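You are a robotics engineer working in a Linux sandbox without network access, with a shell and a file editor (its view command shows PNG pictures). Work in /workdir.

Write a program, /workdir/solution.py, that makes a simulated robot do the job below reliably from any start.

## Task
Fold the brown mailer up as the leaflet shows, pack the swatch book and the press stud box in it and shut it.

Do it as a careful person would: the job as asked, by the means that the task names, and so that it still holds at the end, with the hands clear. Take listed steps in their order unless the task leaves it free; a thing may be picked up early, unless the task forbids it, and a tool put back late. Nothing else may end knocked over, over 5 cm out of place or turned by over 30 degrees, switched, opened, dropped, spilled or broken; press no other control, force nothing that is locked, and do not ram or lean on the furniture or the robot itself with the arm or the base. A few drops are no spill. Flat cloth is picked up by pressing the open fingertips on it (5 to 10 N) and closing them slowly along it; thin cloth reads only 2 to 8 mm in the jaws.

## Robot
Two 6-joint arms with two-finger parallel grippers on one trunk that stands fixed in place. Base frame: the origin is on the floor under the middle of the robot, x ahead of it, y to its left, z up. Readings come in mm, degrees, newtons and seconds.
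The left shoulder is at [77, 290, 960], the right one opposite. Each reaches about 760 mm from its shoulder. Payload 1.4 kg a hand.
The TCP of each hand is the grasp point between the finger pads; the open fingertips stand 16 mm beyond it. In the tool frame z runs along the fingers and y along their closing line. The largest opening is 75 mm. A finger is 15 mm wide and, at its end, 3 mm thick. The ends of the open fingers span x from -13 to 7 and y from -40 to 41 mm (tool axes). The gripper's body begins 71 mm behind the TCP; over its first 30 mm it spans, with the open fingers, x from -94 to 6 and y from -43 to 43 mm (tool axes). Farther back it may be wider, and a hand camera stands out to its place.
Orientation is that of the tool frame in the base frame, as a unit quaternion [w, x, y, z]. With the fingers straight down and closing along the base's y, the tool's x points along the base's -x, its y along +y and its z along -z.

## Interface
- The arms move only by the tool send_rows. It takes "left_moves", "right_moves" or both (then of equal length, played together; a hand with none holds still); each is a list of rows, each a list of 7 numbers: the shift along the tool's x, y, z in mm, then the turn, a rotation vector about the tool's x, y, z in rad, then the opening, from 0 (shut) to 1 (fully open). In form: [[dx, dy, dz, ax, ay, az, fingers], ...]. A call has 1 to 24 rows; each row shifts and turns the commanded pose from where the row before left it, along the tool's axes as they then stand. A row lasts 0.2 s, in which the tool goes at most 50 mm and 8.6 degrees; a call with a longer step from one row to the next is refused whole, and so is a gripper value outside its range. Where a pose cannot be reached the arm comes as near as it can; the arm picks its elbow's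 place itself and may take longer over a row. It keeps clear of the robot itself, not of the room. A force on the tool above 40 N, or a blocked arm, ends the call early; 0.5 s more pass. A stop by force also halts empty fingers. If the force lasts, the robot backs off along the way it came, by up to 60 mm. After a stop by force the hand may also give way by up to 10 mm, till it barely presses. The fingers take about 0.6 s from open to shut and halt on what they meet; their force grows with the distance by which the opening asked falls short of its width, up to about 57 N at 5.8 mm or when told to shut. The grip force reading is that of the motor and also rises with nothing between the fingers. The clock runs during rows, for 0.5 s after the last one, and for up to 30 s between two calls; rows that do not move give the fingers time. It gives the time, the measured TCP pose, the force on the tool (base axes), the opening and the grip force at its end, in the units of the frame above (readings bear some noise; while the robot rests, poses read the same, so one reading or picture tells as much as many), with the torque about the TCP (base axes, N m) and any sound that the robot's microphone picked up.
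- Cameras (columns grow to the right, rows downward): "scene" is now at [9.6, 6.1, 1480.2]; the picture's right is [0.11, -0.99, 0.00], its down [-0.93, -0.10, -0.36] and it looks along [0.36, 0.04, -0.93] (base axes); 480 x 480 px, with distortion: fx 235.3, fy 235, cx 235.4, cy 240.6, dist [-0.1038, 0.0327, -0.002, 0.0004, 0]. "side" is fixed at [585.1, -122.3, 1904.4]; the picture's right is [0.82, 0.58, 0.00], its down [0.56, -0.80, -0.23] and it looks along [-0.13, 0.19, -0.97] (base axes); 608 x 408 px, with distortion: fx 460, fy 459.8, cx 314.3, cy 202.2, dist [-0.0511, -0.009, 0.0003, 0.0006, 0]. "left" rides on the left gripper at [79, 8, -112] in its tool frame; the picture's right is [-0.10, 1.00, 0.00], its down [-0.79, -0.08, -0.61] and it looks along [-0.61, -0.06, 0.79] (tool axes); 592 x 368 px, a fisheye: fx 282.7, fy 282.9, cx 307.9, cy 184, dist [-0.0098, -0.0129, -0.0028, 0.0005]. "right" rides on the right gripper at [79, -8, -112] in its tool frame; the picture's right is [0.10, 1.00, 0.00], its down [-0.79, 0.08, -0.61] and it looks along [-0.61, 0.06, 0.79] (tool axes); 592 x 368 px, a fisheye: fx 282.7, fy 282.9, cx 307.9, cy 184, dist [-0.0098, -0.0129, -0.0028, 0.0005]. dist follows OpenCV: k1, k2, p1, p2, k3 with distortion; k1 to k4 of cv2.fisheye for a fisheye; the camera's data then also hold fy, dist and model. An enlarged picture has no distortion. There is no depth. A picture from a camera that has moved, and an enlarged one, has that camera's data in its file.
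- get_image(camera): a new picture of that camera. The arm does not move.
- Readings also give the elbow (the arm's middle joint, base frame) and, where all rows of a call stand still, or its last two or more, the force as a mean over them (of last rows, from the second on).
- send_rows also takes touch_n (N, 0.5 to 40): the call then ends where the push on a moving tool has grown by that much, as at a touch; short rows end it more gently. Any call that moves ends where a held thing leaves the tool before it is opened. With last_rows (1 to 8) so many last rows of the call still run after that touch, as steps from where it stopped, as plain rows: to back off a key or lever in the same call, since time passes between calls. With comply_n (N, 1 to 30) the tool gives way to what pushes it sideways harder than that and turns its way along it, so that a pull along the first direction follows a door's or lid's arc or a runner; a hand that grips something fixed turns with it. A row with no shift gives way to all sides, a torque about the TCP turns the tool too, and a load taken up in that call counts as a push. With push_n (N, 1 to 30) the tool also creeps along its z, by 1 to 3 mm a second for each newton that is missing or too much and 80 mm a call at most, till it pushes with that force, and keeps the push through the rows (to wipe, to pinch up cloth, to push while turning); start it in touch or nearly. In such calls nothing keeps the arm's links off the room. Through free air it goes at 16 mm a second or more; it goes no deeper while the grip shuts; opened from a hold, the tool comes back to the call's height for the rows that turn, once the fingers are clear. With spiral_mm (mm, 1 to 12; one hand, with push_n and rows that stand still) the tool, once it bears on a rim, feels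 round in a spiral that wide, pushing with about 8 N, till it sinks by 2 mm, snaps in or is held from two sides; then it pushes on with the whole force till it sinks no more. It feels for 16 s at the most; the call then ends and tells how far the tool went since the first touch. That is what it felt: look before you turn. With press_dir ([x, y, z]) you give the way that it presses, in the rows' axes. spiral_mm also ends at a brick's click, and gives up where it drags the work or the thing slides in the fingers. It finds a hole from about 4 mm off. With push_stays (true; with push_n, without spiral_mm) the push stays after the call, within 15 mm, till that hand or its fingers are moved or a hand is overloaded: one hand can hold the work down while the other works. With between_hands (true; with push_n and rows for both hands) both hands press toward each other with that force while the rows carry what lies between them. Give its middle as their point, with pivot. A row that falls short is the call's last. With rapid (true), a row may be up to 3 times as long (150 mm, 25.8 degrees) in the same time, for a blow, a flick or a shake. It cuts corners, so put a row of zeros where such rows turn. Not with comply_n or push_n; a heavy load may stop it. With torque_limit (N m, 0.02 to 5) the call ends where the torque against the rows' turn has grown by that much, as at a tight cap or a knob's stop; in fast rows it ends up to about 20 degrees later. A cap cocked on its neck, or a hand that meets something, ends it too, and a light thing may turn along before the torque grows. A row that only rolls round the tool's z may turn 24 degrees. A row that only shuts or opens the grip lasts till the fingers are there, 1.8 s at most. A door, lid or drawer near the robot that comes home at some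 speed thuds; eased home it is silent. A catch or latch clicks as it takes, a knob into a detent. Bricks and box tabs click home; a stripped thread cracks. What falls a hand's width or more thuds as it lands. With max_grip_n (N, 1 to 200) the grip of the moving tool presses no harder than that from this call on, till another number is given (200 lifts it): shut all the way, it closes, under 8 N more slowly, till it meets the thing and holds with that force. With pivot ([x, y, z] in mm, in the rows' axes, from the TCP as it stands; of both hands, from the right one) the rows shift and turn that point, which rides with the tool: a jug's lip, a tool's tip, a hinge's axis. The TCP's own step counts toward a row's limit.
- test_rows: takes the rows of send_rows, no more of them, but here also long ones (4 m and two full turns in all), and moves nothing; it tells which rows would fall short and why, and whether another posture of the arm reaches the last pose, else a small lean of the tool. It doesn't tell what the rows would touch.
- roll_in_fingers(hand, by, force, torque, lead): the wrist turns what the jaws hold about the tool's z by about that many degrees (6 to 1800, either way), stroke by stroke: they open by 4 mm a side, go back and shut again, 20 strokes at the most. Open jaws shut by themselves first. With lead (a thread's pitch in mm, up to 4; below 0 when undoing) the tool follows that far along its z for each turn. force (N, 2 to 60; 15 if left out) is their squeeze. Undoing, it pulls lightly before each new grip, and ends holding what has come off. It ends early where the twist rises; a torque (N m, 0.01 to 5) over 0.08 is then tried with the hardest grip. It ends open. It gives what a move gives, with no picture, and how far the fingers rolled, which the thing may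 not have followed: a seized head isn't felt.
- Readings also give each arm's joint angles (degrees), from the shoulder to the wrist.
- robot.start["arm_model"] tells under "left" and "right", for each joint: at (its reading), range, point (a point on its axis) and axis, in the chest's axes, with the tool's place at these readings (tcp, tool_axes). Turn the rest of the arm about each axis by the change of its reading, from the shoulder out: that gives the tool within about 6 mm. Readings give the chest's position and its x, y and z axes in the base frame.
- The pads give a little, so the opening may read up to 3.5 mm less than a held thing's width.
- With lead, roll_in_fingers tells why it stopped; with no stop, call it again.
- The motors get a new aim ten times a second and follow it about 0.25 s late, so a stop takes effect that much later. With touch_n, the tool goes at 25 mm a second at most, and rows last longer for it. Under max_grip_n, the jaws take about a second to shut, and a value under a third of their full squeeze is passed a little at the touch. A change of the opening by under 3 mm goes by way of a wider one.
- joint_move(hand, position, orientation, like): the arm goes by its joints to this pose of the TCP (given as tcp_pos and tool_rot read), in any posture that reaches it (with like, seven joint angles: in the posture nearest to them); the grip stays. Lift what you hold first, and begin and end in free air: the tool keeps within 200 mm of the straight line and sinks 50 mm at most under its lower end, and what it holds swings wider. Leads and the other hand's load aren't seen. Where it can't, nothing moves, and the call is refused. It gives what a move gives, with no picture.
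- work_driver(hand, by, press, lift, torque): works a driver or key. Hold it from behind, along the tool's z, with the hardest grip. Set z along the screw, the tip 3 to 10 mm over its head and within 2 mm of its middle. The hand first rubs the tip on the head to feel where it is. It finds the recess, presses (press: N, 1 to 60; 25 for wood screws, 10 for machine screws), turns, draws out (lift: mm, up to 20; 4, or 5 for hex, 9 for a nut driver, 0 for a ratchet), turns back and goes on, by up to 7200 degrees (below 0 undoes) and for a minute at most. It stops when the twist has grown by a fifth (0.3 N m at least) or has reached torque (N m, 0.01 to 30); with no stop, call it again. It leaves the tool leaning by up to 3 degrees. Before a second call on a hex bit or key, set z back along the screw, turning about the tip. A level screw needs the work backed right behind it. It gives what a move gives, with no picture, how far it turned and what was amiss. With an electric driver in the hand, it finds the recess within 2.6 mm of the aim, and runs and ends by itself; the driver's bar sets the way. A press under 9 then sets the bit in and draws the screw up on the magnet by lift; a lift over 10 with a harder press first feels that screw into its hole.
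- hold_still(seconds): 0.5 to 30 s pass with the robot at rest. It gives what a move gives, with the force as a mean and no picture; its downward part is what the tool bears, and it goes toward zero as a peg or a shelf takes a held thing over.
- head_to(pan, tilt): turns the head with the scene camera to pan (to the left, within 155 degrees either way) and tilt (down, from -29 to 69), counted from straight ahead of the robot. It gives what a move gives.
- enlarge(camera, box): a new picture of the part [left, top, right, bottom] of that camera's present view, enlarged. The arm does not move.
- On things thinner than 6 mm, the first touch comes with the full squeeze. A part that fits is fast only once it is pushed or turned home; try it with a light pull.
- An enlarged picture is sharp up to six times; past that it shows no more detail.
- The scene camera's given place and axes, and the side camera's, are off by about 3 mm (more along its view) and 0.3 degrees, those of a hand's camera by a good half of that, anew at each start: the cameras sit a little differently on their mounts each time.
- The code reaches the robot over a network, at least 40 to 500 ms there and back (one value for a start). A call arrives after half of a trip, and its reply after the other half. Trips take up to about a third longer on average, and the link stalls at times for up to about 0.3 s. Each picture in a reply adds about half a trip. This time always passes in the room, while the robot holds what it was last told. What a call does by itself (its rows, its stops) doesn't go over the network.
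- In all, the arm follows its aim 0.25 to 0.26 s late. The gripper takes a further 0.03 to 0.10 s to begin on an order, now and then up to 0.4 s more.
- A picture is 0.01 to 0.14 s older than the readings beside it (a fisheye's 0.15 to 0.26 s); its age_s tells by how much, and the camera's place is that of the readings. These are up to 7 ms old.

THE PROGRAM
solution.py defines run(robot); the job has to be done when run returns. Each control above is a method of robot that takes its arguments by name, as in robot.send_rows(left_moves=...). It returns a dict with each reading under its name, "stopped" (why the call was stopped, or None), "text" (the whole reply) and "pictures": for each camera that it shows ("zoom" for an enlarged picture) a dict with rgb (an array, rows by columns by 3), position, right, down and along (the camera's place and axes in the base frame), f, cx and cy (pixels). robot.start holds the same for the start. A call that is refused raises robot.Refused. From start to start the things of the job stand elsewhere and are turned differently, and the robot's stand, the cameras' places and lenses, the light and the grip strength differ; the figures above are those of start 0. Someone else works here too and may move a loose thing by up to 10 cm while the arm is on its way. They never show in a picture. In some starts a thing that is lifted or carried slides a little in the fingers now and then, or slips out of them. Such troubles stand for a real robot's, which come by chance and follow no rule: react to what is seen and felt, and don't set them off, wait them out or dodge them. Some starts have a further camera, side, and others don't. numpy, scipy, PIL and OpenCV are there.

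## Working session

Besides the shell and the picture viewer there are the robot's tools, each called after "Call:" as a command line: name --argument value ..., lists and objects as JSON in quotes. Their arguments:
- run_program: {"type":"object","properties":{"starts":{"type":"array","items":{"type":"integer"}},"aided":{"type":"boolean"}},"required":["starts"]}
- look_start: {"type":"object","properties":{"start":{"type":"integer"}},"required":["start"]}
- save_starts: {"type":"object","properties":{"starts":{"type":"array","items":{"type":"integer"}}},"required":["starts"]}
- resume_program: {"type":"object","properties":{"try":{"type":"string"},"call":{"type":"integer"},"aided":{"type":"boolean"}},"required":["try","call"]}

Start 0 reads:
time_s: 0.0
left_tcp_pos: [308.9, 123.3, 953.2]
left_tool_rot: [-0.001, 0.002, 1.0, -0.004]
left_contact_force: [0.1, 0.2, -0.6]
left_moment: [0.0, 0.02, 0.0]
left_width: 75.0
left_grip_force: 0.1
left_joint angles: [30.9, 15.4, 0.0, 93.2, 71.2, 89.5, 30.7]
left_elbow: [137.0, 254.0, 1215.1]
right_tcp_pos: [267.1, -457.9, 972.7]
right_tool_rot: [-0.002, 0.001, 1.0, -0.004]
right_contact_force: [0.0, -0.5, -1.0]
right_moment: [-0.01, -0.03, 0.0]
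right_width: 75.0
right_grip_force: 0.0
right_joint angles: [-31.9, 5.3, 0.0, 100.8, 73.9, 90.5, -31.8]
right_elbow: [96.9, -322.8, 1223.0]
chest position: [0.1, 0.1, 959.9]
chest axes: [[1.0, -0.0004, 0.0], [0.0004, 1.0, 0.0], [0.0, 0.0, 1.0]]
head pan, tilt: [6.2, 68.8]
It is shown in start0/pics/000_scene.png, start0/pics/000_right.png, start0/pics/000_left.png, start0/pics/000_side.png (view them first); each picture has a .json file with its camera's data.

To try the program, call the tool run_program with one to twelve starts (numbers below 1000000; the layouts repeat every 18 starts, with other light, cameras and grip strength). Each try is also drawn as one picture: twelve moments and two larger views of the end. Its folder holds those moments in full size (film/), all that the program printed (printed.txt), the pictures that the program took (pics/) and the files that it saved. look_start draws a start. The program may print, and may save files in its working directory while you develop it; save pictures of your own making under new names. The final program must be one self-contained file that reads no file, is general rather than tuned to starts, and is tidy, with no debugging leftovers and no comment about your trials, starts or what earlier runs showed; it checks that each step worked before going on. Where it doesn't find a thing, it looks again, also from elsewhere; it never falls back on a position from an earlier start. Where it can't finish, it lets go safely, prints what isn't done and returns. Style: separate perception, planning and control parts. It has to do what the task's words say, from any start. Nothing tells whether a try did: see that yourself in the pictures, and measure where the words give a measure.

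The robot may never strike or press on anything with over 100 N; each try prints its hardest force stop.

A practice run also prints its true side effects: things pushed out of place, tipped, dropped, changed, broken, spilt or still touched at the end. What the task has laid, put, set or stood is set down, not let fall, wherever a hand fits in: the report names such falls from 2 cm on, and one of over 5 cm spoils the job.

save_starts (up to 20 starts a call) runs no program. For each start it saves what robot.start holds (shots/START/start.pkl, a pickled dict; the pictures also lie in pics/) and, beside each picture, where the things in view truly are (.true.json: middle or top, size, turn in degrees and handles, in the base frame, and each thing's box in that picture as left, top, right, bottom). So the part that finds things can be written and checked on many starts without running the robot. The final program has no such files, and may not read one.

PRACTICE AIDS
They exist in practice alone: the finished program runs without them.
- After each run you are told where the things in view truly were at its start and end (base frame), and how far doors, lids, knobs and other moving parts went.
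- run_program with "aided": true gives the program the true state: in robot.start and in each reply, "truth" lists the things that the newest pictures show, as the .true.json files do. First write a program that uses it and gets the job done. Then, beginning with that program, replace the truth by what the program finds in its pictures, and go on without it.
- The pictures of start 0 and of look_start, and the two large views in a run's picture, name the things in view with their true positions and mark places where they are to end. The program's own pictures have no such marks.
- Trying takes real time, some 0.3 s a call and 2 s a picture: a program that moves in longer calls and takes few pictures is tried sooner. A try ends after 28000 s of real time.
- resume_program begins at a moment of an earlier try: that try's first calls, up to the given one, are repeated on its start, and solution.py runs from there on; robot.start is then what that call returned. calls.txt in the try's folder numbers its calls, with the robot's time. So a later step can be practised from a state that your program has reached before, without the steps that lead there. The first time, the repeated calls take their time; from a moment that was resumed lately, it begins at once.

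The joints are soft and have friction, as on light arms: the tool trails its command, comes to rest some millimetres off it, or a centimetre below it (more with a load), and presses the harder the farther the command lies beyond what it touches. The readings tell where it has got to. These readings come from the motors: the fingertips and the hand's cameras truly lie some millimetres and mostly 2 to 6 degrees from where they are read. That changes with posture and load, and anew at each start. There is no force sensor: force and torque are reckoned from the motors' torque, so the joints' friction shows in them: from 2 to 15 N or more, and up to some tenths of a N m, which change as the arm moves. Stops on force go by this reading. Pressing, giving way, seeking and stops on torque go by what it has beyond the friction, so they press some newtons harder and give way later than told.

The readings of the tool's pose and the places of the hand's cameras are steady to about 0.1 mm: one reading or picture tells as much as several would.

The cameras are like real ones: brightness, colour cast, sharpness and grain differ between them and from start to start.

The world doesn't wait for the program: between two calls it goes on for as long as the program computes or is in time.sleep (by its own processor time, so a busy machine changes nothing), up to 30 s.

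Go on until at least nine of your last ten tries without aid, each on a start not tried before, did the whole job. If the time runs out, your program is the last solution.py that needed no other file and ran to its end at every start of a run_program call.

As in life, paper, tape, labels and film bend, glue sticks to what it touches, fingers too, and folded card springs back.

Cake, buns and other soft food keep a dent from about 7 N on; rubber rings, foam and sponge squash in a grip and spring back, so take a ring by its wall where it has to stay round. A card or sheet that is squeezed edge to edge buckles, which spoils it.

```bash
cd /workdir; ls -laR . | head -50; cat start0/pics/*.json; nproc; free -g; python3 --version
```

```text
.:
total 16
drwxr-xr-x  4 agent agent 4096 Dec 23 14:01 .
drwxr-xr-x 22 root  root  4096 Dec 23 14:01 ..
drwxr-xr-x  2 agent agent 4096 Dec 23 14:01 pics
drwxr-xr-x  3 agent agent 4096 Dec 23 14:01 start0

./pics:
total 8
drwxr-xr-x 2 agent agent 4096 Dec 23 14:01 .
drwxr-xr-x 4 agent agent 4096 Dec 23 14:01 ..

./start0:
total 12
drwxr-xr-x 3 agent agent 4096 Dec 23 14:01 .
drwxr-xr-x 4 agent agent 4096 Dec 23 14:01 ..
drwxr-xr-x 2 agent agent 4096 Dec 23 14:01 pics

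./start0/pics:
total 1336
drwxr-xr-x 2 agent agent   4096 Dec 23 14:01 .
drwxr-xr-x 3 agent agent   4096 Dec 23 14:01 ..
-rw-r--r-- 1 agent agent    275 Jan  1  1970 000_left.json
-rw-r--r-- 1 agent agent 346340 Jan  1  1970 000_left.png
-rw-r--r-- 1 agent agent    276 Jan  1  1970 000_right.json
-rw-r--r-- 1 agent agent 300692 Jan  1  1970 000_right.png
-rw-r--r-- 1 agent agent    269 Jan  1  1970 000_scene.json
-rw-r--r-- 1 agent agent 315296 Jan  1  1970 000_scene.png
-rw-r--r-- 1 agent agent    273 Jan  1  1970 000_side.json
-rw-r--r-- 1 agent agent 375311 Jan  1  1970 000_side.png
{"position": [230.0, 132.3, 1065.2], "right": [0.1008, 0.9949, -0.0075], "down": [0.7874, -0.0751, 0.6118], "along": [0.6081, -0.0675, -0.791], "f": 282.7, "cx": 307.9, "cy": 184.0, "fy": 282.9, "dist": [-0.0098, -0.0129, -0.0028, 0.0005], "model": "fisheye", "age_s": 0.213}{"position": [188.4, -465.0, 1085.5], "right": [-0.0958, 0.9954, -0.0064], "down": [0.7893, 0.0799, 0.6087], "along": [0.6064, 0.0533, -0.7934], "f": 282.7, "cx": 307.9, "cy": 184.0, "fy": 282.9, "dist": [-0.0098, -0.0129, -0.0028, 0.0005], "model": "fisheye", "age_s": 0.205}{"position": [9.6, 6.1, 1480.2], "right": [0.1072, -0.9942, 0.0], "down": [-0.9267, -0.0999, -0.3624], "along": [0.3603, 0.0388, -0.932], "f": 235.3, "cx": 235.4, "cy": 240.6, "fy": 235.0, "dist": [-0.1038, 0.0327, -0.002, 0.0004, 0], "model": "radial", "age_s": 0.048}{"position": [585.1, -122.3, 1904.4], "right": [0.8174, 0.576, 0.0], "down": [0.5604, -0.7953, -0.2311], "along": [-0.1331, 0.1889, -0.9729], "f": 460.0, "cx": 314.3, "cy": 202.2, "fy": 459.8, "dist": [-0.0511, -0.009, 0.0003, 0.0006, 0], "model": "radial", "age_s": 0.024}2
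               total        used        free      shared  buff/cache   available
Mem:               3           0           3           0           0           3
Swap:              0           0           0
Python 3.13.15
```

View /workdir/start0/pics/000_scene.png

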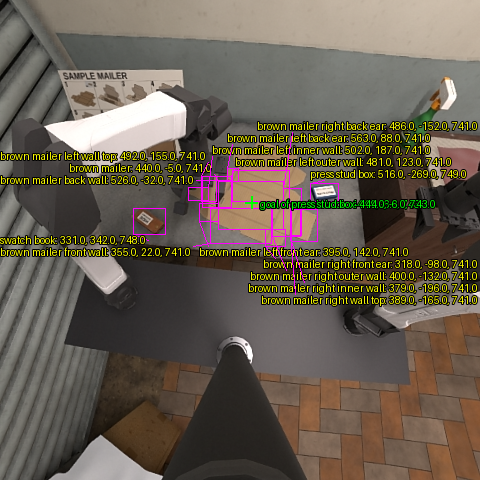

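View /workdir/start0/pics/000_side.png

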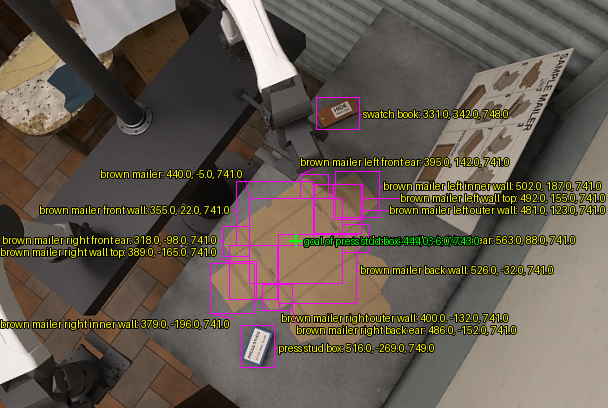

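View /workdir/start0/pics/000_left.png

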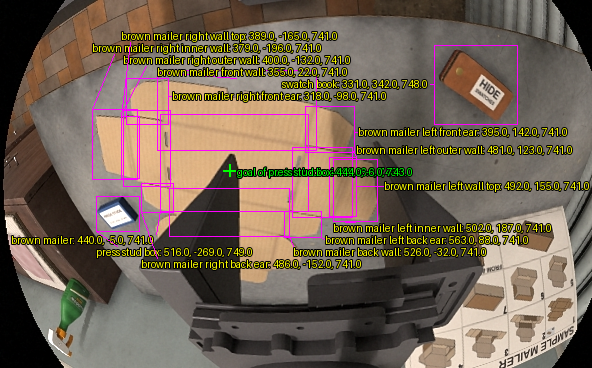

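View /workdir/start0/pics/000_right.png

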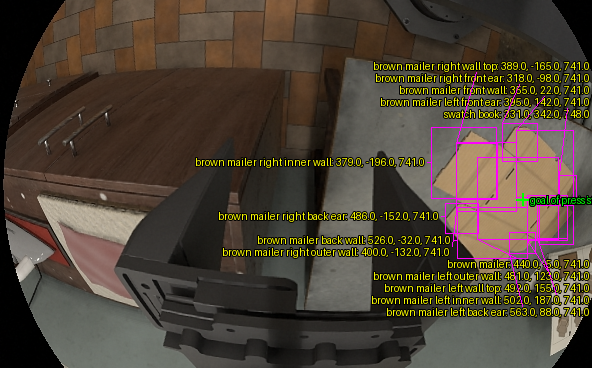

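Call:
save_starts --starts '[0,1,2,3,4,5,6,7,8,9,10,11,12,13,14,15,16,17]'

```text
shots/0: start.pkl, pics/000_scene.true.json, pics/000_right.true.json, pics/000_left.true.json, pics/000_side.true.json
shots/1: start.pkl, pics/000_scene.true.json, pics/000_right.true.json, pics/000_left.true.json, pics/000_side.true.json
shots/2: start.pkl, pics/000_scene.true.json, pics/000_right.true.json, pics/000_left.true.json, pics/000_side.true.json
shots/3: start.pkl, pics/000_scene.true.json, pics/000_right.true.json, pics/000_left.true.json, pics/000_side.true.json
shots/4: start.pkl, pics/000_scene.true.json, pics/000_right.true.json, pics/000_left.true.json, pics/000_side.true.json
shots/5: start.pkl, pics/000_scene.true.json, pics/000_right.true.json, pics/000_left.true.json, pics/000_side.true.json
shots/6: start.pkl, pics/000_scene.true.json, pics/000_right.true.json, pics/000_left.true.json, pics/000_side.true.json
shots/7: start.pkl, pics/000_scene.true.json, pics/000_right.true.json, pics/000_left.true.json, pics/000_side.true.json
shots/8: start.pkl, pics/000_scene.true.json, pics/000_right.true.json, pics/000_left.true.json, pics/000_side.true.json
shots/9: start.pkl, pics/000_scene.true.json, pics/000_right.true.json, pics/000_left.true.json, pics/000_side.true.json
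shots/10: start.pkl, pics/000_scene.true.json, pics/000_right.true.json, pics/000_left.true.json, pics/000_side.true.json
shots/11: start.pkl, pics/000_scene.true.json, pics/000_right.true.json, pics/000_left.true.json, pics/000_side.true.json
shots/12: start.pkl, pics/000_scene.true.json, pics/000_right.true.json, pics/000_left.true.json, pics/000_side.true.json
shots/13: start.pkl, pics/000_scene.true.json, pics/000_right.true.json, pics/000_left.true.json, pics/000_side.true.json
shots/14: start.pkl, pics/000_scene.true.json, pics/000_right.true.json, pics/000_left.true.json, pics/000_side.true.json
shots/15: start.pkl, pics/000_scene.true.json, pics/000_right.true.json, pics/000_left.true.json, pics/000_side.true.json
shots/16: start.pkl, pics/000_scene.true.json, pics/000_right.true.json, pics/000_left.true.json, pics/000_side.true.json
shots/17: start.pkl, pics/000_scene.true.json, pics/000_right.true.json, pics/000_left.true.json, pics/000_side.true.json
```

```bash
cd /workdir; ls shots/0 shots/0/pics; cat shots/0/pics/000_side.true.json; echo; python3 -c "
import pickle
d=pickle.load(open('shots/0/start.pkl','rb'))
for k,v in d.items():
    if k!='pictures': print(k,':',v)
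for k,v in d['pictures'].items(): print(k,{a:(b if a!='rgb' else b.shape) for a,b in v.items()})
"; pip list 2>/dev/null
```

```text
shots/0:
pics
start.pkl

shots/0/pics:
000_left.json
000_left.png
000_left.true.json
000_right.json
000_right.png
000_right.true.json
000_scene.json
000_scene.png
000_scene.true.json
000_side.json
000_side.png
000_side.true.json
{"time_s": 0.0, "things": [{"name": "brown mailer", "centre": [440.0, -5.0, 741.0], "size": [206.0, 118.0, 3.0], "yaw": -108.0, "tilt": 0, "foot_top_z": [740.0, 743.0], "box": [249, 198, 342, 283]}, {"name": "swatch book", "centre": [331.0, 342.0, 748.0], "size": [110.0, 49.0, 17.0], "yaw": 61.0, "tilt": 0, "foot_top_z": [740.0, 757.0], "box": [316, 97, 359, 129]}, {"name": "brown mailer inside", "top": [444.0, -6.0, 743.0], "size": [162.0, 91.0], "yaw": -108.0}, {"name": "press stud box", "centre": [516.0, -269.0, 749.0], "size": [85.0, 52.0, 18.0], "yaw": 105.0, "tilt": 0, "foot_top_z": [740.0, 758.0], "box": [241, 325, 274, 367]}, {"name": "brown mailer left front ear", "centre": [395.0, 142.0, 741.0], "handles": [[405.0, 161.0, 741.0]], "moves": "turns", "axis": [0.95, -0.3, 0.0], "pivot": [385.0, 118.0, 741.0], "now": -0.0, "shut_open": [90.0, 0.0], "box": [300, 174, 328, 198]}, {"name": "brown mailer front wall", "centre": [355.0, 22.0, 741.0], "moves": "turns", "axis": [0.3, 0.95, 0.0], "pivot": [384.0, 13.0, 741.0], "now": 0.0, "shut_open": [90.0, 0.0], "box": [236, 181, 313, 245]}, {"name": "brown mailer left outer wall", "centre": [481.0, 123.0, 741.0], "moves": "turns", "axis": [0.95, -0.3, 0.0], "pivot": [472.0, 94.0, 741.0], "now": -0.0, "shut_open": [90.0, 0.0], "box": [314, 184, 361, 233]}, {"name": "brown mailer left wall top", "centre": [492.0, 155.0, 741.0], "moves": "turns", "axis": [0.95, -0.3,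 0.0], "pivot": [491.0, 152.0, 741.0], "now": 0.0, "shut_open": [90.0, 0.0], "box": [333, 184, 362, 219]}, {"name": "brown mailer left inner wall", "centre": [502.0, 187.0, 741.0], "handles": [[509.0, 208.0, 741.0]], "moves": "turns", "axis": [0.95, -0.3, 0.0], "pivot": [493.0, 158.0, 741.0], "now": 0.0, "shut_open": [90.0, 0.0], "box": [335, 171, 379, 217]}, {"name": "brown mailer right front ear", "centre": [318.0, -98.0, 741.0], "handles": [[315.0, -119.0, 741.0]], "moves": "turns", "axis": [-0.95, 0.3, 0.0], "pivot": [324.0, -72.0, 741.0], "now": -0.0, "shut_open": [90.0, 0.0], "box": [223, 226, 249, 256]}, {"name": "brown mailer left back ear", "centre": [563.0, 88.0, 741.0], "handles": [[565.0, 109.0, 741.0]], "moves": "turns", "axis": [0.95, -0.3, 0.0], "pivot": [557.0, 63.0, 741.0], "now": 0.0, "shut_open": [90.0, 0.0], "box": [342, 224, 368, 252]}, {"name": "brown mailer back wall", "centre": [526.0, -32.0, 741.0], "moves": "turns", "axis": [-0.3, -0.95, 0.0], "pivot": [497.0, -23.0, 741.0], "now": -0.0, "shut_open": [90.0, 0.0], "box": [278, 234, 356, 303]}, {"name": "brown mailer right outer wall", "centre": [400.0, -132.0, 741.0], "moves": "turns", "axis": [-0.95, 0.3, 0.0], "pivot": [409.0, -103.0, 741.0], "now": -0.0, "shut_open": [90.0, 0.0], "box": [229, 245, 277, 299]}, {"name": "brown mailer right inner wall", "centre": [379.0, -196.0, 741.0], "handles": [[372.0, -218.0, 741.0]], "moves": "turns", "axis": [-0.95, 0.3, 0.0], "pivot": [388.0, -168.0, 741.0], "now": 0.0, "shut_open": [90.0, 0.0], "box": [210, 263, 254, 313]}, {"name": "brown mailer right wall top", "centre": [389.0, -165.0, 741.0], "moves": "turns", "axis": [-0.95, 0.3, 0.0], "pivot": [390.0, -161.0, 741.0], "now": 0.0, "shut_open": [90.0, 0.0], "box": [229, 261, 256, 299]}, {"name": "brown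 mailer right back ear", "centre": [486.0, -152.0, 741.0], "handles": [[476.0, -170.0, 741.0]], "moves": "turns", "axis": [-0.95, 0.3, 0.0], "pivot": [496.0, -128.0, 741.0], "now": 0.0, "shut_open": [90.0, 0.0], "box": [262, 284, 292, 310]}]}
stopped : None
text : time_s: 0.0
left_tcp_pos: [308.9, 123.3, 953.2]
left_tool_rot: [-0.001, 0.002, 1.0, -0.004]
left_contact_force: [0.1, 0.2, -0.6]
left_moment: [0.0, 0.02, 0.0]
left_width: 75.0
left_grip_force: 0.1
left_joint angles: [30.9, 15.4, 0.0, 93.2, 71.2, 89.5, 30.7]
left_elbow: [137.0, 254.0, 1215.1]
right_tcp_pos: [267.1, -457.9, 972.7]
right_tool_rot: [-0.002, 0.001, 1.0, -0.004]
right_contact_force: [0.0, -0.5, -1.0]
right_moment: [-0.01, -0.03, 0.0]
right_width: 75.0
right_grip_force: 0.0
right_joint angles: [-31.9, 5.3, 0.0, 100.8, 73.9, 90.5, -31.8]
right_elbow: [96.9, -322.8, 1223.0]
chest position: [0.1, 0.1, 959.9]
chest axes: [[1.0, -0.0004, 0.0], [0.0004, 1.0, 0.0], [0.0, 0.0, 1.0]]
head pan, tilt: [6.2, 68.8]
time_s : 0.0
left_tcp_pos : [308.9, 123.3, 953.2]
left_tool_rot : [-0.001, 0.002, 1.0, -0.004]
left_contact_force : [0.1, 0.2, -0.6]
left_moment : [0.0, 0.02, 0.0]
left_width : 75.0
left_grip_force : 0.1
left_joint angles : [30.9, 15.4, 0.0, 93.2, 71.2, 89.5, 30.7]
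left_elbow : [137.0, 254.0, 1215.1]
right_tcp_pos : [267.1, -457.9, 972.7]
right_tool_rot : [-0.002, 0.001, 1.0, -0.004]
right_contact_force : [0.0, -0.5, -1.0]
right_moment : [-0.01, -0.03, 0.0]
right_width : 75.0
right_grip_force : 0.0
right_joint angles : [-31.9, 5.3, 0.0, 100.8, 73.9, 90.5, -31.8]
right_elbow : [96.9, -322.8, 1223.0]
chest position : [0.1, 0.1, 959.9]
chest axes : [[1.0, -0.0004, 0.0], [0.0004, 1.0, 0.0], [0.0, 0.0, 1.0]]
head pan, tilt : [6.2, 68.8]
arm_model : {'left': {'at': [30.87, 15.37, 0.0, 93.18, 71.24, 89.54, 30.72], 'range': [[-148.0, 173.0], [-88.0, 118.0], [0.0, 0.0], [2.0, 175.0], [-88.0, 88.0], [2.0, 178.0], [-118.0, 118.0]], 'point': [[60.0, 300.0, -40.9], [77.2, 289.7, 0.0], [77.2, 289.7, 0.0], [137.2, 253.8, 254.6], [353.0, 124.8, 233.5], [387.1, 104.4, 159.6], [353.2, 124.4, 124.2]], 'axis': [[0.0, 0.0, -1.0], [0.5132, 0.8583, 0.0], [0.0, 0.0, 0.0], [0.5132, 0.8583, 0.0], [0.5132, 0.8583, 0.0], [0.8583, -0.5132, 0.0037], [0.0009, 0.0088, 1.0]], 'slides': [False, False, False, False, False, False, False], 'tcp': [309.1, 123.3, -6.8], 'tool_axes': [[-1.0, 0.0027, 0.0009], [0.0027, 1.0, -0.0088], [-0.0009, -0.0088, -1.0]]}, 'right': {'at': [-31.89, 5.28, 0.0, 100.77, 73.88, 90.52, -31.82], 'range': [[-148.0, 173.0], [-88.0, 118.0], [0.0, 0.0], [2.0, 175.0], [-88.0, 88.0], [2.0, 178.0], [-118.0, 118.0]], 'point': [[60.0, -300.0, -40.9], [77.0, -310.5, 0.0], [77.0, -310.5, 0.0], [97.6, -323.4, 262.9], [311.6, -456.5, 252.8], [345.2, -477.5, 178.8], [311.5, -456.9, 143.5]], 'axis': [[0.0, 0.0, 1.0], [0.5283, 0.8491, 0.0], [0.0, 0.0, 0.0], [0.5283, 0.8491, 0.0], [0.5283, 0.8491, 0.0], [-0.8491, 0.5283, -0.0012], [-0.0038, -0.0083, -1.0]], 'slides': [False, False, False, False, False, False, False], 'tcp': [267.1, -457.9, 12.7], 'tool_axes':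 [[-1.0, 0.0012, 0.0038], [0.0011, 1.0, -0.0083], [-0.0038, -0.0083, -1.0]]}}
scene {'position': array([   9.6,    6.1, 1480.2]), 'right': array([ 0.1072, -0.9942,  0.    ]), 'down': array([-0.9267, -0.0999, -0.3624]), 'along': array([ 0.3603,  0.0388, -0.932 ]), 'f': 235.3, 'cx': 235.4, 'cy': 240.6, 'fy': 235.0, 'dist': array([-0.1038,  0.0327, -0.002 ,  0.0004,  0.    ]), 'model': 'radial', 'age_s': 0.048, 'rgb': (480, 480, 3)}
right {'position': array([ 188.4, -465. , 1085.5]), 'right': array([-0.0958,  0.9954, -0.0064]), 'down': array([0.7893, 0.0799, 0.6087]), 'along': array([ 0.6064,  0.0533, -0.7934]), 'f': 282.7, 'cx': 307.9, 'cy': 184.0, 'fy': 282.9, 'dist': array([-0.0098, -0.0129, -0.0028,  0.0005]), 'model': 'fisheye', 'age_s': 0.205, 'rgb': (368, 592, 3)}
left {'position': array([ 230. ,  132.3, 1065.2]), 'right': array([ 0.1008,  0.9949, -0.0075]), 'down': array([ 0.7874, -0.0751,  0.6118]), 'along': array([ 0.6081, -0.0675, -0.791 ]), 'f': 282.7, 'cx': 307.9, 'cy': 184.0, 'fy': 282.9, 'dist': array([-0.0098, -0.0129, -0.0028,  0.0005]), 'model': 'fisheye', 'age_s': 0.213, 'rgb': (368, 592, 3)}
side {'position': array([ 585.1, -122.3, 1904.4]), 'right': array([0.8174, 0.576 , 0.    ]), 'down': array([ 0.5604, -0.7953, -0.2311]), 'along': array([-0.1331,  0.1889, -0.9729]), 'f': 460.0, 'cx': 314.3, 'cy': 202.2, 'fy': 459.8, 'dist': array([-0.0511, -0.009 ,  0.0003,  0.0006,  0.    ]), 'model': 'radial', 'age_s': 0.024, 'rgb': (408, 608, 3)}
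```

```bash
cd /workdir; python3 -c "
import json,pickle,glob
for s in range(18):
    d=pickle.load(open(f'shots/{s}/start.pkl','rb'))
    th={}
    for f in glob.glob(f'shots/{s}/pics/*.true.json'):
        for t in json.load(open(f))['things']: th[t['name']]=t
    print(s,list(d['pictures']),d['chest position'],d['head pan, tilt'],d['left_tcp_pos'],d['right_tcp_pos'])
    for n,t in th.items():
        if 'moves' not in t: print('    ',n,t.get('centre',t.get('top')),t.get('size'),t.get('yaw'))
    print('    ',[n[13:] for n,t in th.items() if 'moves' in t])
"
python3 -c "
from PIL import Image
for cam,w,h in (('scene',480,480),('side',608,408)):
  for k in range(2):
    im=Image.new('RGB',(w*3,h*3))
    for i in range(9):
        im.paste(Image.open(f'shots/{k*9+i}/pics/000_{cam}.png'),((i%3)*w,(i//3)*h))
    im.save(f'pics/all_{cam}_{k}.png')
"; python3 -c "
import cv2,scipy,numpy;print(cv2.__version__,scipy.__version__,numpy.__version__)
import importlib
for m in ['matplotlib','mujoco','numba','skimage','sklearn','torch']:
    try: importlib.import_module(m); print(m,'ok')
    except Exception as e: print(m,'no')
"; which gcc g++
```

```text
0 ['scene', 'right', 'left', 'side'] [0.1, 0.1, 959.9] [6.2, 68.8] [308.9, 123.3, 953.2] [267.1, -457.9, 972.7]
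     brown mailer [440.0, -5.0, 741.0] [206.0, 118.0, 3.0] -108.0
     swatch book [331.0, 342.0, 748.0] [110.0, 49.0, 17.0] 61.0
     brown mailer inside [444.0, -6.0, 743.0] [162.0, 91.0] -108.0
     press stud box [516.0, -269.0, 749.0] [85.0, 52.0, 18.0] 105.0
     ['left front ear', 'front wall', 'left outer wall', 'left wall top', 'left inner wall', 'right front ear', 'left back ear', 'back wall', 'right outer wall', 'right inner wall', 'right wall top', 'right back ear']
1 ['scene', 'right', 'left', 'side'] [-0.0, -0.0, 960.0] [3.9, 62.5] [353.7, 175.8, 953.3] [321.8, -90.9, 953.4]
     brown mailer [400.0, 24.0, 741.0] [206.0, 118.0, 3.0] -99.0
     swatch book [398.0, 350.0, 748.0] [110.0, 49.0, 17.0] 32.0
     brown mailer inside [404.0, 23.0, 743.0] [162.0, 91.0] -99.0
     press stud box [481.0, -319.0, 749.0] [85.0, 52.0, 18.0] -173.0
     ['right front ear', 'left front ear', 'right outer wall', 'left outer wall', 'right wall top', 'left wall top', 'left inner wall', 'right inner wall', 'front wall', 'right back ear', 'left back ear', 'back wall']
2 ['scene', 'right', 'left', 'side'] [0.1, -0.2, 960.0] [17.3, 57.3] [300.1, 301.3, 952.7] [311.5, -364.1, 951.6]
     brown mailer [415.0, 211.0, 741.0] [206.0, 118.0, 3.0] -69.0
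     swatch book [391.0, 497.0, 748.0] [110.0, 49.0, 17.0] 119.0
     brown mailer inside [418.0, 213.0, 743.0] [162.0, 91.0] -69.0
     press stud box [476.0, -161.0, 749.0] [85.0, 52.0, 18.0] 99.0
     ['left front ear', 'left outer wall', 'left wall top', 'left inner wall', 'front wall', 'left back ear', 'back wall', 'right front ear', 'left lid wing', 'right outer wall', 'lid', 'right back ear']
3 ['scene', 'right', 'left', 'side'] [0.1, 0.2, 960.0] [-2.2, 64.2] [299.2, 151.4, 1008.4] [348.3, -184.9, 952.2]
     brown mailer [408.0, -2.0, 741.0] [206.0, 118.0, 3.0] -106.0
     swatch book [296.0, 306.0, 748.0] [110.0, 49.0, 17.0] -159.0
     brown mailer inside [412.0, -3.0, 743.0] [162.0, 91.0] -106.0
     press stud box [456.0, -359.0, 749.0] [85.0, 52.0, 18.0] -36.0
     ['right inner wall', 'right wall top', 'right outer wall', 'right front ear', 'right back ear', 'left front ear', 'right lid wing', 'front wall', 'back wall', 'left outer wall', 'left wall top', 'left inner wall']
4 ['scene', 'right', 'left', 'side'] [0.2, -0.1, 959.9] [7.7, 51.0] [306.9, 127.5, 990.0] [252.3, -100.5, 1022.4]
     brown mailer [392.0, 17.0, 741.0] [206.0, 118.0, 3.0] -78.0
     swatch book [392.0, 331.0, 748.0] [110.0, 49.0, 17.0] 174.0
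     brown mailer inside [396.0, 17.0, 743.0] [162.0, 91.0] -78.0
     press stud box [499.0, -304.0, 749.0] [85.0, 52.0, 18.0] -152.0
     ['left front ear', 'left outer wall', 'left wall top', 'left inner wall', 'front wall', 'left back ear', 'right front ear', 'back wall', 'right outer wall', 'right wall top', 'right inner wall', 'left lid wing']
5 ['scene', 'right', 'left', 'side'] [-0.0, -0.1, 960.1] [11.6, 68.8] [253.0, 592.6, 953.6] [298.9, -398.3, 950.8]
     brown mailer [456.0, 117.0, 741.0] [206.0, 118.0, 3.0] -97.0
     swatch book [532.0, 516.0, 748.0] [110.0, 49.0, 17.0] 62.0
     brown mailer inside [460.0, 117.0, 743.0] [162.0, 91.0] -97.0
     press stud box [630.0, -116.0, 749.0] [85.0, 52.0, 18.0] 72.0
     ['right inner wall', 'left inner wall', 'right wall top', 'left front ear', 'left wall top']
6 ['scene', 'right', 'left', 'side'] [-0.3, 0.0, 959.9] [16.3, 60.1] [269.0, 580.5, 953.0] [270.5, -29.9, 952.4]
     brown mailer [328.0, 57.0, 741.0] [206.0, 118.0, 3.0] -76.0
     swatch book [408.0, 424.0, 748.0] [110.0, 49.0, 17.0] 2.0
     brown mailer inside [332.0, 58.0, 743.0] [162.0, 91.0] -76.0
     press stud box [271.0, -205.0, 749.0] [85.0, 52.0, 18.0] 159.0
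     ['right front ear', 'front wall', 'right outer wall', 'right wall top', 'right inner wall', 'right back ear', 'back wall', 'left front ear', 'left outer wall', 'left wall top', 'left back ear', 'right lid wing']
7 ['scene', 'right', 'left', 'side'] [-0.0, -0.0, 959.9] [-8.4, 48.4] [296.7, 408.2, 953.1] [331.6, -212.6, 952.9]
     brown mailer [479.0, -136.0, 741.0] [206.0, 118.0, 3.0] -58.0
     swatch book [429.0, 239.0, 748.0] [110.0, 49.0, 17.0] 146.0
     brown mailer inside [482.0, -134.0, 743.0] [162.0, 91.0] -58.0
     press stud box [459.0, -430.0, 749.0] [85.0, 52.0, 18.0] -15.0
     ['front wall', 'left front ear', 'right front ear', 'left outer wall', 'right outer wall', 'left wall top', 'right wall top', 'left inner wall', 'back wall', 'right inner wall', 'left back ear', 'right back ear']
8 ['scene', 'right', 'left', 'side'] [0.0, 0.1, 960.0] [19.9, 60.1] [286.1, 322.3, 951.3] [271.6, -19.7, 952.0]
     brown mailer [332.0, 136.0, 741.0] [206.0, 118.0, 3.0] -100.0
     swatch book [357.0, 505.0, 748.0] [110.0, 49.0, 17.0] -29.0
     brown mailer inside [336.0, 135.0, 743.0] [162.0, 91.0] -100.0
     press stud box [373.0, -166.0, 749.0] [85.0, 52.0, 18.0] -59.0
     ['right wall top', 'right outer wall', 'right front ear', 'left front ear', 'right inner wall', 'left wall top', 'left inner wall', 'left outer wall', 'right back ear', 'front wall', 'left back ear', 'back wall']
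9 ['scene', 'right', 'left', 'side'] [0.0, -0.1, 959.8] [8.2, 62.6] [307.4, 246.6, 975.9] [288.6, -422.4, 987.7]
     brown mailer [299.0, 81.0, 741.0] [206.0, 118.0, 3.0] -103.0
     swatch book [353.0, 396.0, 748.0] [110.0, 49.0, 17.0] -120.0
     brown mailer inside [303.0, 80.0, 743.0] [162.0, 91.0] -103.0
     press stud box [409.0, -326.0, 749.0] [85.0, 52.0, 18.0] 104.0
     mailer leaflet [599.0, 417.0, 873.0] [420.0, 193.0, 265.0] -92.0
     ['left wall top', 'left outer wall', 'left inner wall', 'left front ear', 'left back ear', 'front wall', 'back wall', 'left lid wing', 'lid', 'right front ear', 'right outer wall']
10 ['scene', 'right', 'left', 'side'] [-0.1, 0.0, 960.0] [2.8, 53.9] [301.9, 140.7, 998.2] [270.8, -450.8, 1017.9]
     brown mailer [390.0, -3.0, 741.0] [206.0, 118.0, 3.0] 59.0
     swatch book [303.0, 355.0, 748.0] [110.0, 49.0, 17.0] 80.0
     brown mailer inside [387.0, -1.0, 743.0] [162.0, 91.0] 59.0
     press stud box [442.0, -241.0, 749.0] [85.0, 52.0, 18.0] 157.0
     ['right lid wing', 'right back ear', 'lid', 'back wall', 'tuck flap', 'right outer wall', 'right wall top', 'right inner wall', 'left lid wing', 'left back ear', 'right front ear', 'front wall']
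11 ['scene', 'right', 'left', 'side'] [0.2, 0.0, 959.9] [15.5, 68.8] [251.8, 593.6, 952.9] [272.2, -34.0, 952.7]
     brown mailer [420.0, 137.0, 741.0] [206.0, 118.0, 3.0] -108.0
     swatch book [454.0, 479.0, 748.0] [110.0, 49.0, 17.0] 60.0
     brown mailer inside [424.0, 135.0, 743.0] [162.0, 91.0] -108.0
     press stud box [447.0, -227.0, 749.0] [85.0, 52.0, 18.0] 63.0
     ['right inner wall', 'right front ear', 'right wall top', 'right outer wall', 'right back ear', 'front wall', 'back wall', 'right lid wing', 'lid', 'left front ear', 'left inner wall', 'left outer wall']
12 ['scene', 'right', 'left', 'side'] [-0.2, -0.1, 960.0] [-1.6, 56.0] [325.2, 80.3, 953.1] [283.0, -177.7, 999.4]
     brown mailer [460.0, -30.0, 741.0] [206.0, 118.0, 3.0] -135.0
     swatch book [291.0, 213.0, 748.0] [110.0, 49.0, 17.0] 153.0
     brown mailer inside [463.0, -32.0, 743.0] [162.0, 91.0] -135.0
     press stud box [392.0, -276.0, 749.0] [85.0, 52.0, 18.0] -4.0
     ['front wall', 'right front ear', 'right inner wall', 'right wall top', 'left front ear', 'right outer wall', 'right back ear', 'left outer wall', 'left wall top', 'back wall', 'right lid wing', 'left inner wall']
13 ['scene', 'right', 'left', 'side'] [-0.1, 0.0, 960.0] [9.3, 57.0] [349.0, 186.9, 951.8] [308.2, -124.8, 998.8]
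     brown mailer [373.0, 2.0, 741.0] [206.0, 118.0, 3.0] -81.0
     swatch book [355.0, 390.0, 748.0] [110.0, 49.0, 17.0] 65.0
     brown mailer inside [377.0, 2.0, 743.0] [162.0, 91.0] -81.0
     press stud box [308.0, -296.0, 749.0] [85.0, 52.0, 18.0] 6.0
     ['left wall top', 'left inner wall', 'left outer wall', 'left back ear', 'left front ear', 'right front ear', 'right outer wall', 'right wall top', 'front wall', 'left lid wing', 'right inner wall', 'back wall']
14 ['scene', 'right', 'left', 'side'] [-0.0, 0.0, 959.9] [4.8, 57.9] [311.8, 113.7, 952.3] [330.0, -519.1, 952.6]
     brown mailer [449.0, 0.0, 741.0] [206.0, 118.0, 3.0] -120.0
     swatch book [392.0, 325.0, 748.0] [110.0, 49.0, 17.0] -17.0
     brown mailer inside [452.0, -2.0, 743.0] [162.0, 91.0] -120.0
     press stud box [594.0, -284.0, 749.0] [85.0, 52.0, 18.0] 61.0
     ['front wall', 'left front ear', 'right front ear', 'left outer wall', 'left wall top', 'right outer wall', 'left inner wall', 'right wall top', 'back wall', 'left back ear', 'right inner wall', 'right back ear']
15 ['scene', 'right', 'left', 'side'] [0.1, 0.0, 960.0] [20.6, 58.7] [318.7, 308.6, 952.1] [312.9, -361.1, 949.3]
     brown mailer [317.0, 162.0, 741.0] [206.0, 118.0, 3.0] -80.0
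     swatch book [387.0, 491.0, 748.0] [110.0, 49.0, 17.0] -84.0
     brown mailer inside [321.0, 163.0, 743.0] [162.0, 91.0] -80.0
     press stud box [477.0, -104.0, 749.0] [85.0, 52.0, 18.0] 98.0
     ['left outer wall', 'left wall top', 'left inner wall', 'left back ear', 'left front ear', 'left lid wing', 'back wall', 'front wall', 'lid', 'tuck flap', 'right back ear', 'right outer wall']
16 ['scene', 'right', 'left', 'side'] [0.1, -0.1, 959.9] [10.7, 59.6] [332.6, 210.3, 952.6] [310.5, -121.9, 984.4]
     brown mailer [442.0, -33.0, 741.0] [206.0, 118.0, 3.0] -18.0
     swatch book [366.0, 463.0, 748.0] [110.0, 49.0, 17.0] -75.0
     brown mailer inside [444.0, -29.0, 743.0] [162.0, 91.0] -18.0
     press stud box [308.0, -236.0, 749.0] [85.0, 52.0, 18.0] 83.0
     ['left lid wing', 'left back ear', 'left front ear', 'front wall', 'left outer wall', 'lid', 'tuck flap', 'left wall top', 'left inner wall', 'back wall', 'right front ear', 'right outer wall']
17 ['scene', 'right', 'left', 'side'] [0.0, 0.1, 960.0] [7.3, 65.5] [308.5, 123.8, 953.3] [339.5, -195.3, 953.1]
     brown mailer [436.0, -67.0, 742.0] [206.0, 118.0, 3.0] -41.0
     swatch book [352.0, 316.0, 748.0] [110.0, 49.0, 17.0] -63.0
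     brown mailer inside [439.0, -64.0, 743.0] [162.0, 91.0] -41.0
     press stud box [365.0, -264.0, 749.0] [85.0, 52.0, 18.0] 26.0
     ['left inner wall', 'front wall', 'left wall top', 'left back ear', 'left outer wall', 'right front ear', 'left front ear', 'left lid wing', 'right outer wall', 'back wall', 'right wall top', 'right inner wall']
4.12.0 1.16.1 2.3.5
matplotlib no
mujoco ok
numba no
skimage no
sklearn no
torch nowhich: no gcc in (/usr/local/sbin:/usr/local/bin:/usr/sbin:/usr/bin:/sbin:/bin)
which: no g++ in (/usr/local/sbin:/usr/local/bin:/usr/sbin:/usr/bin:/sbin:/bin)
```

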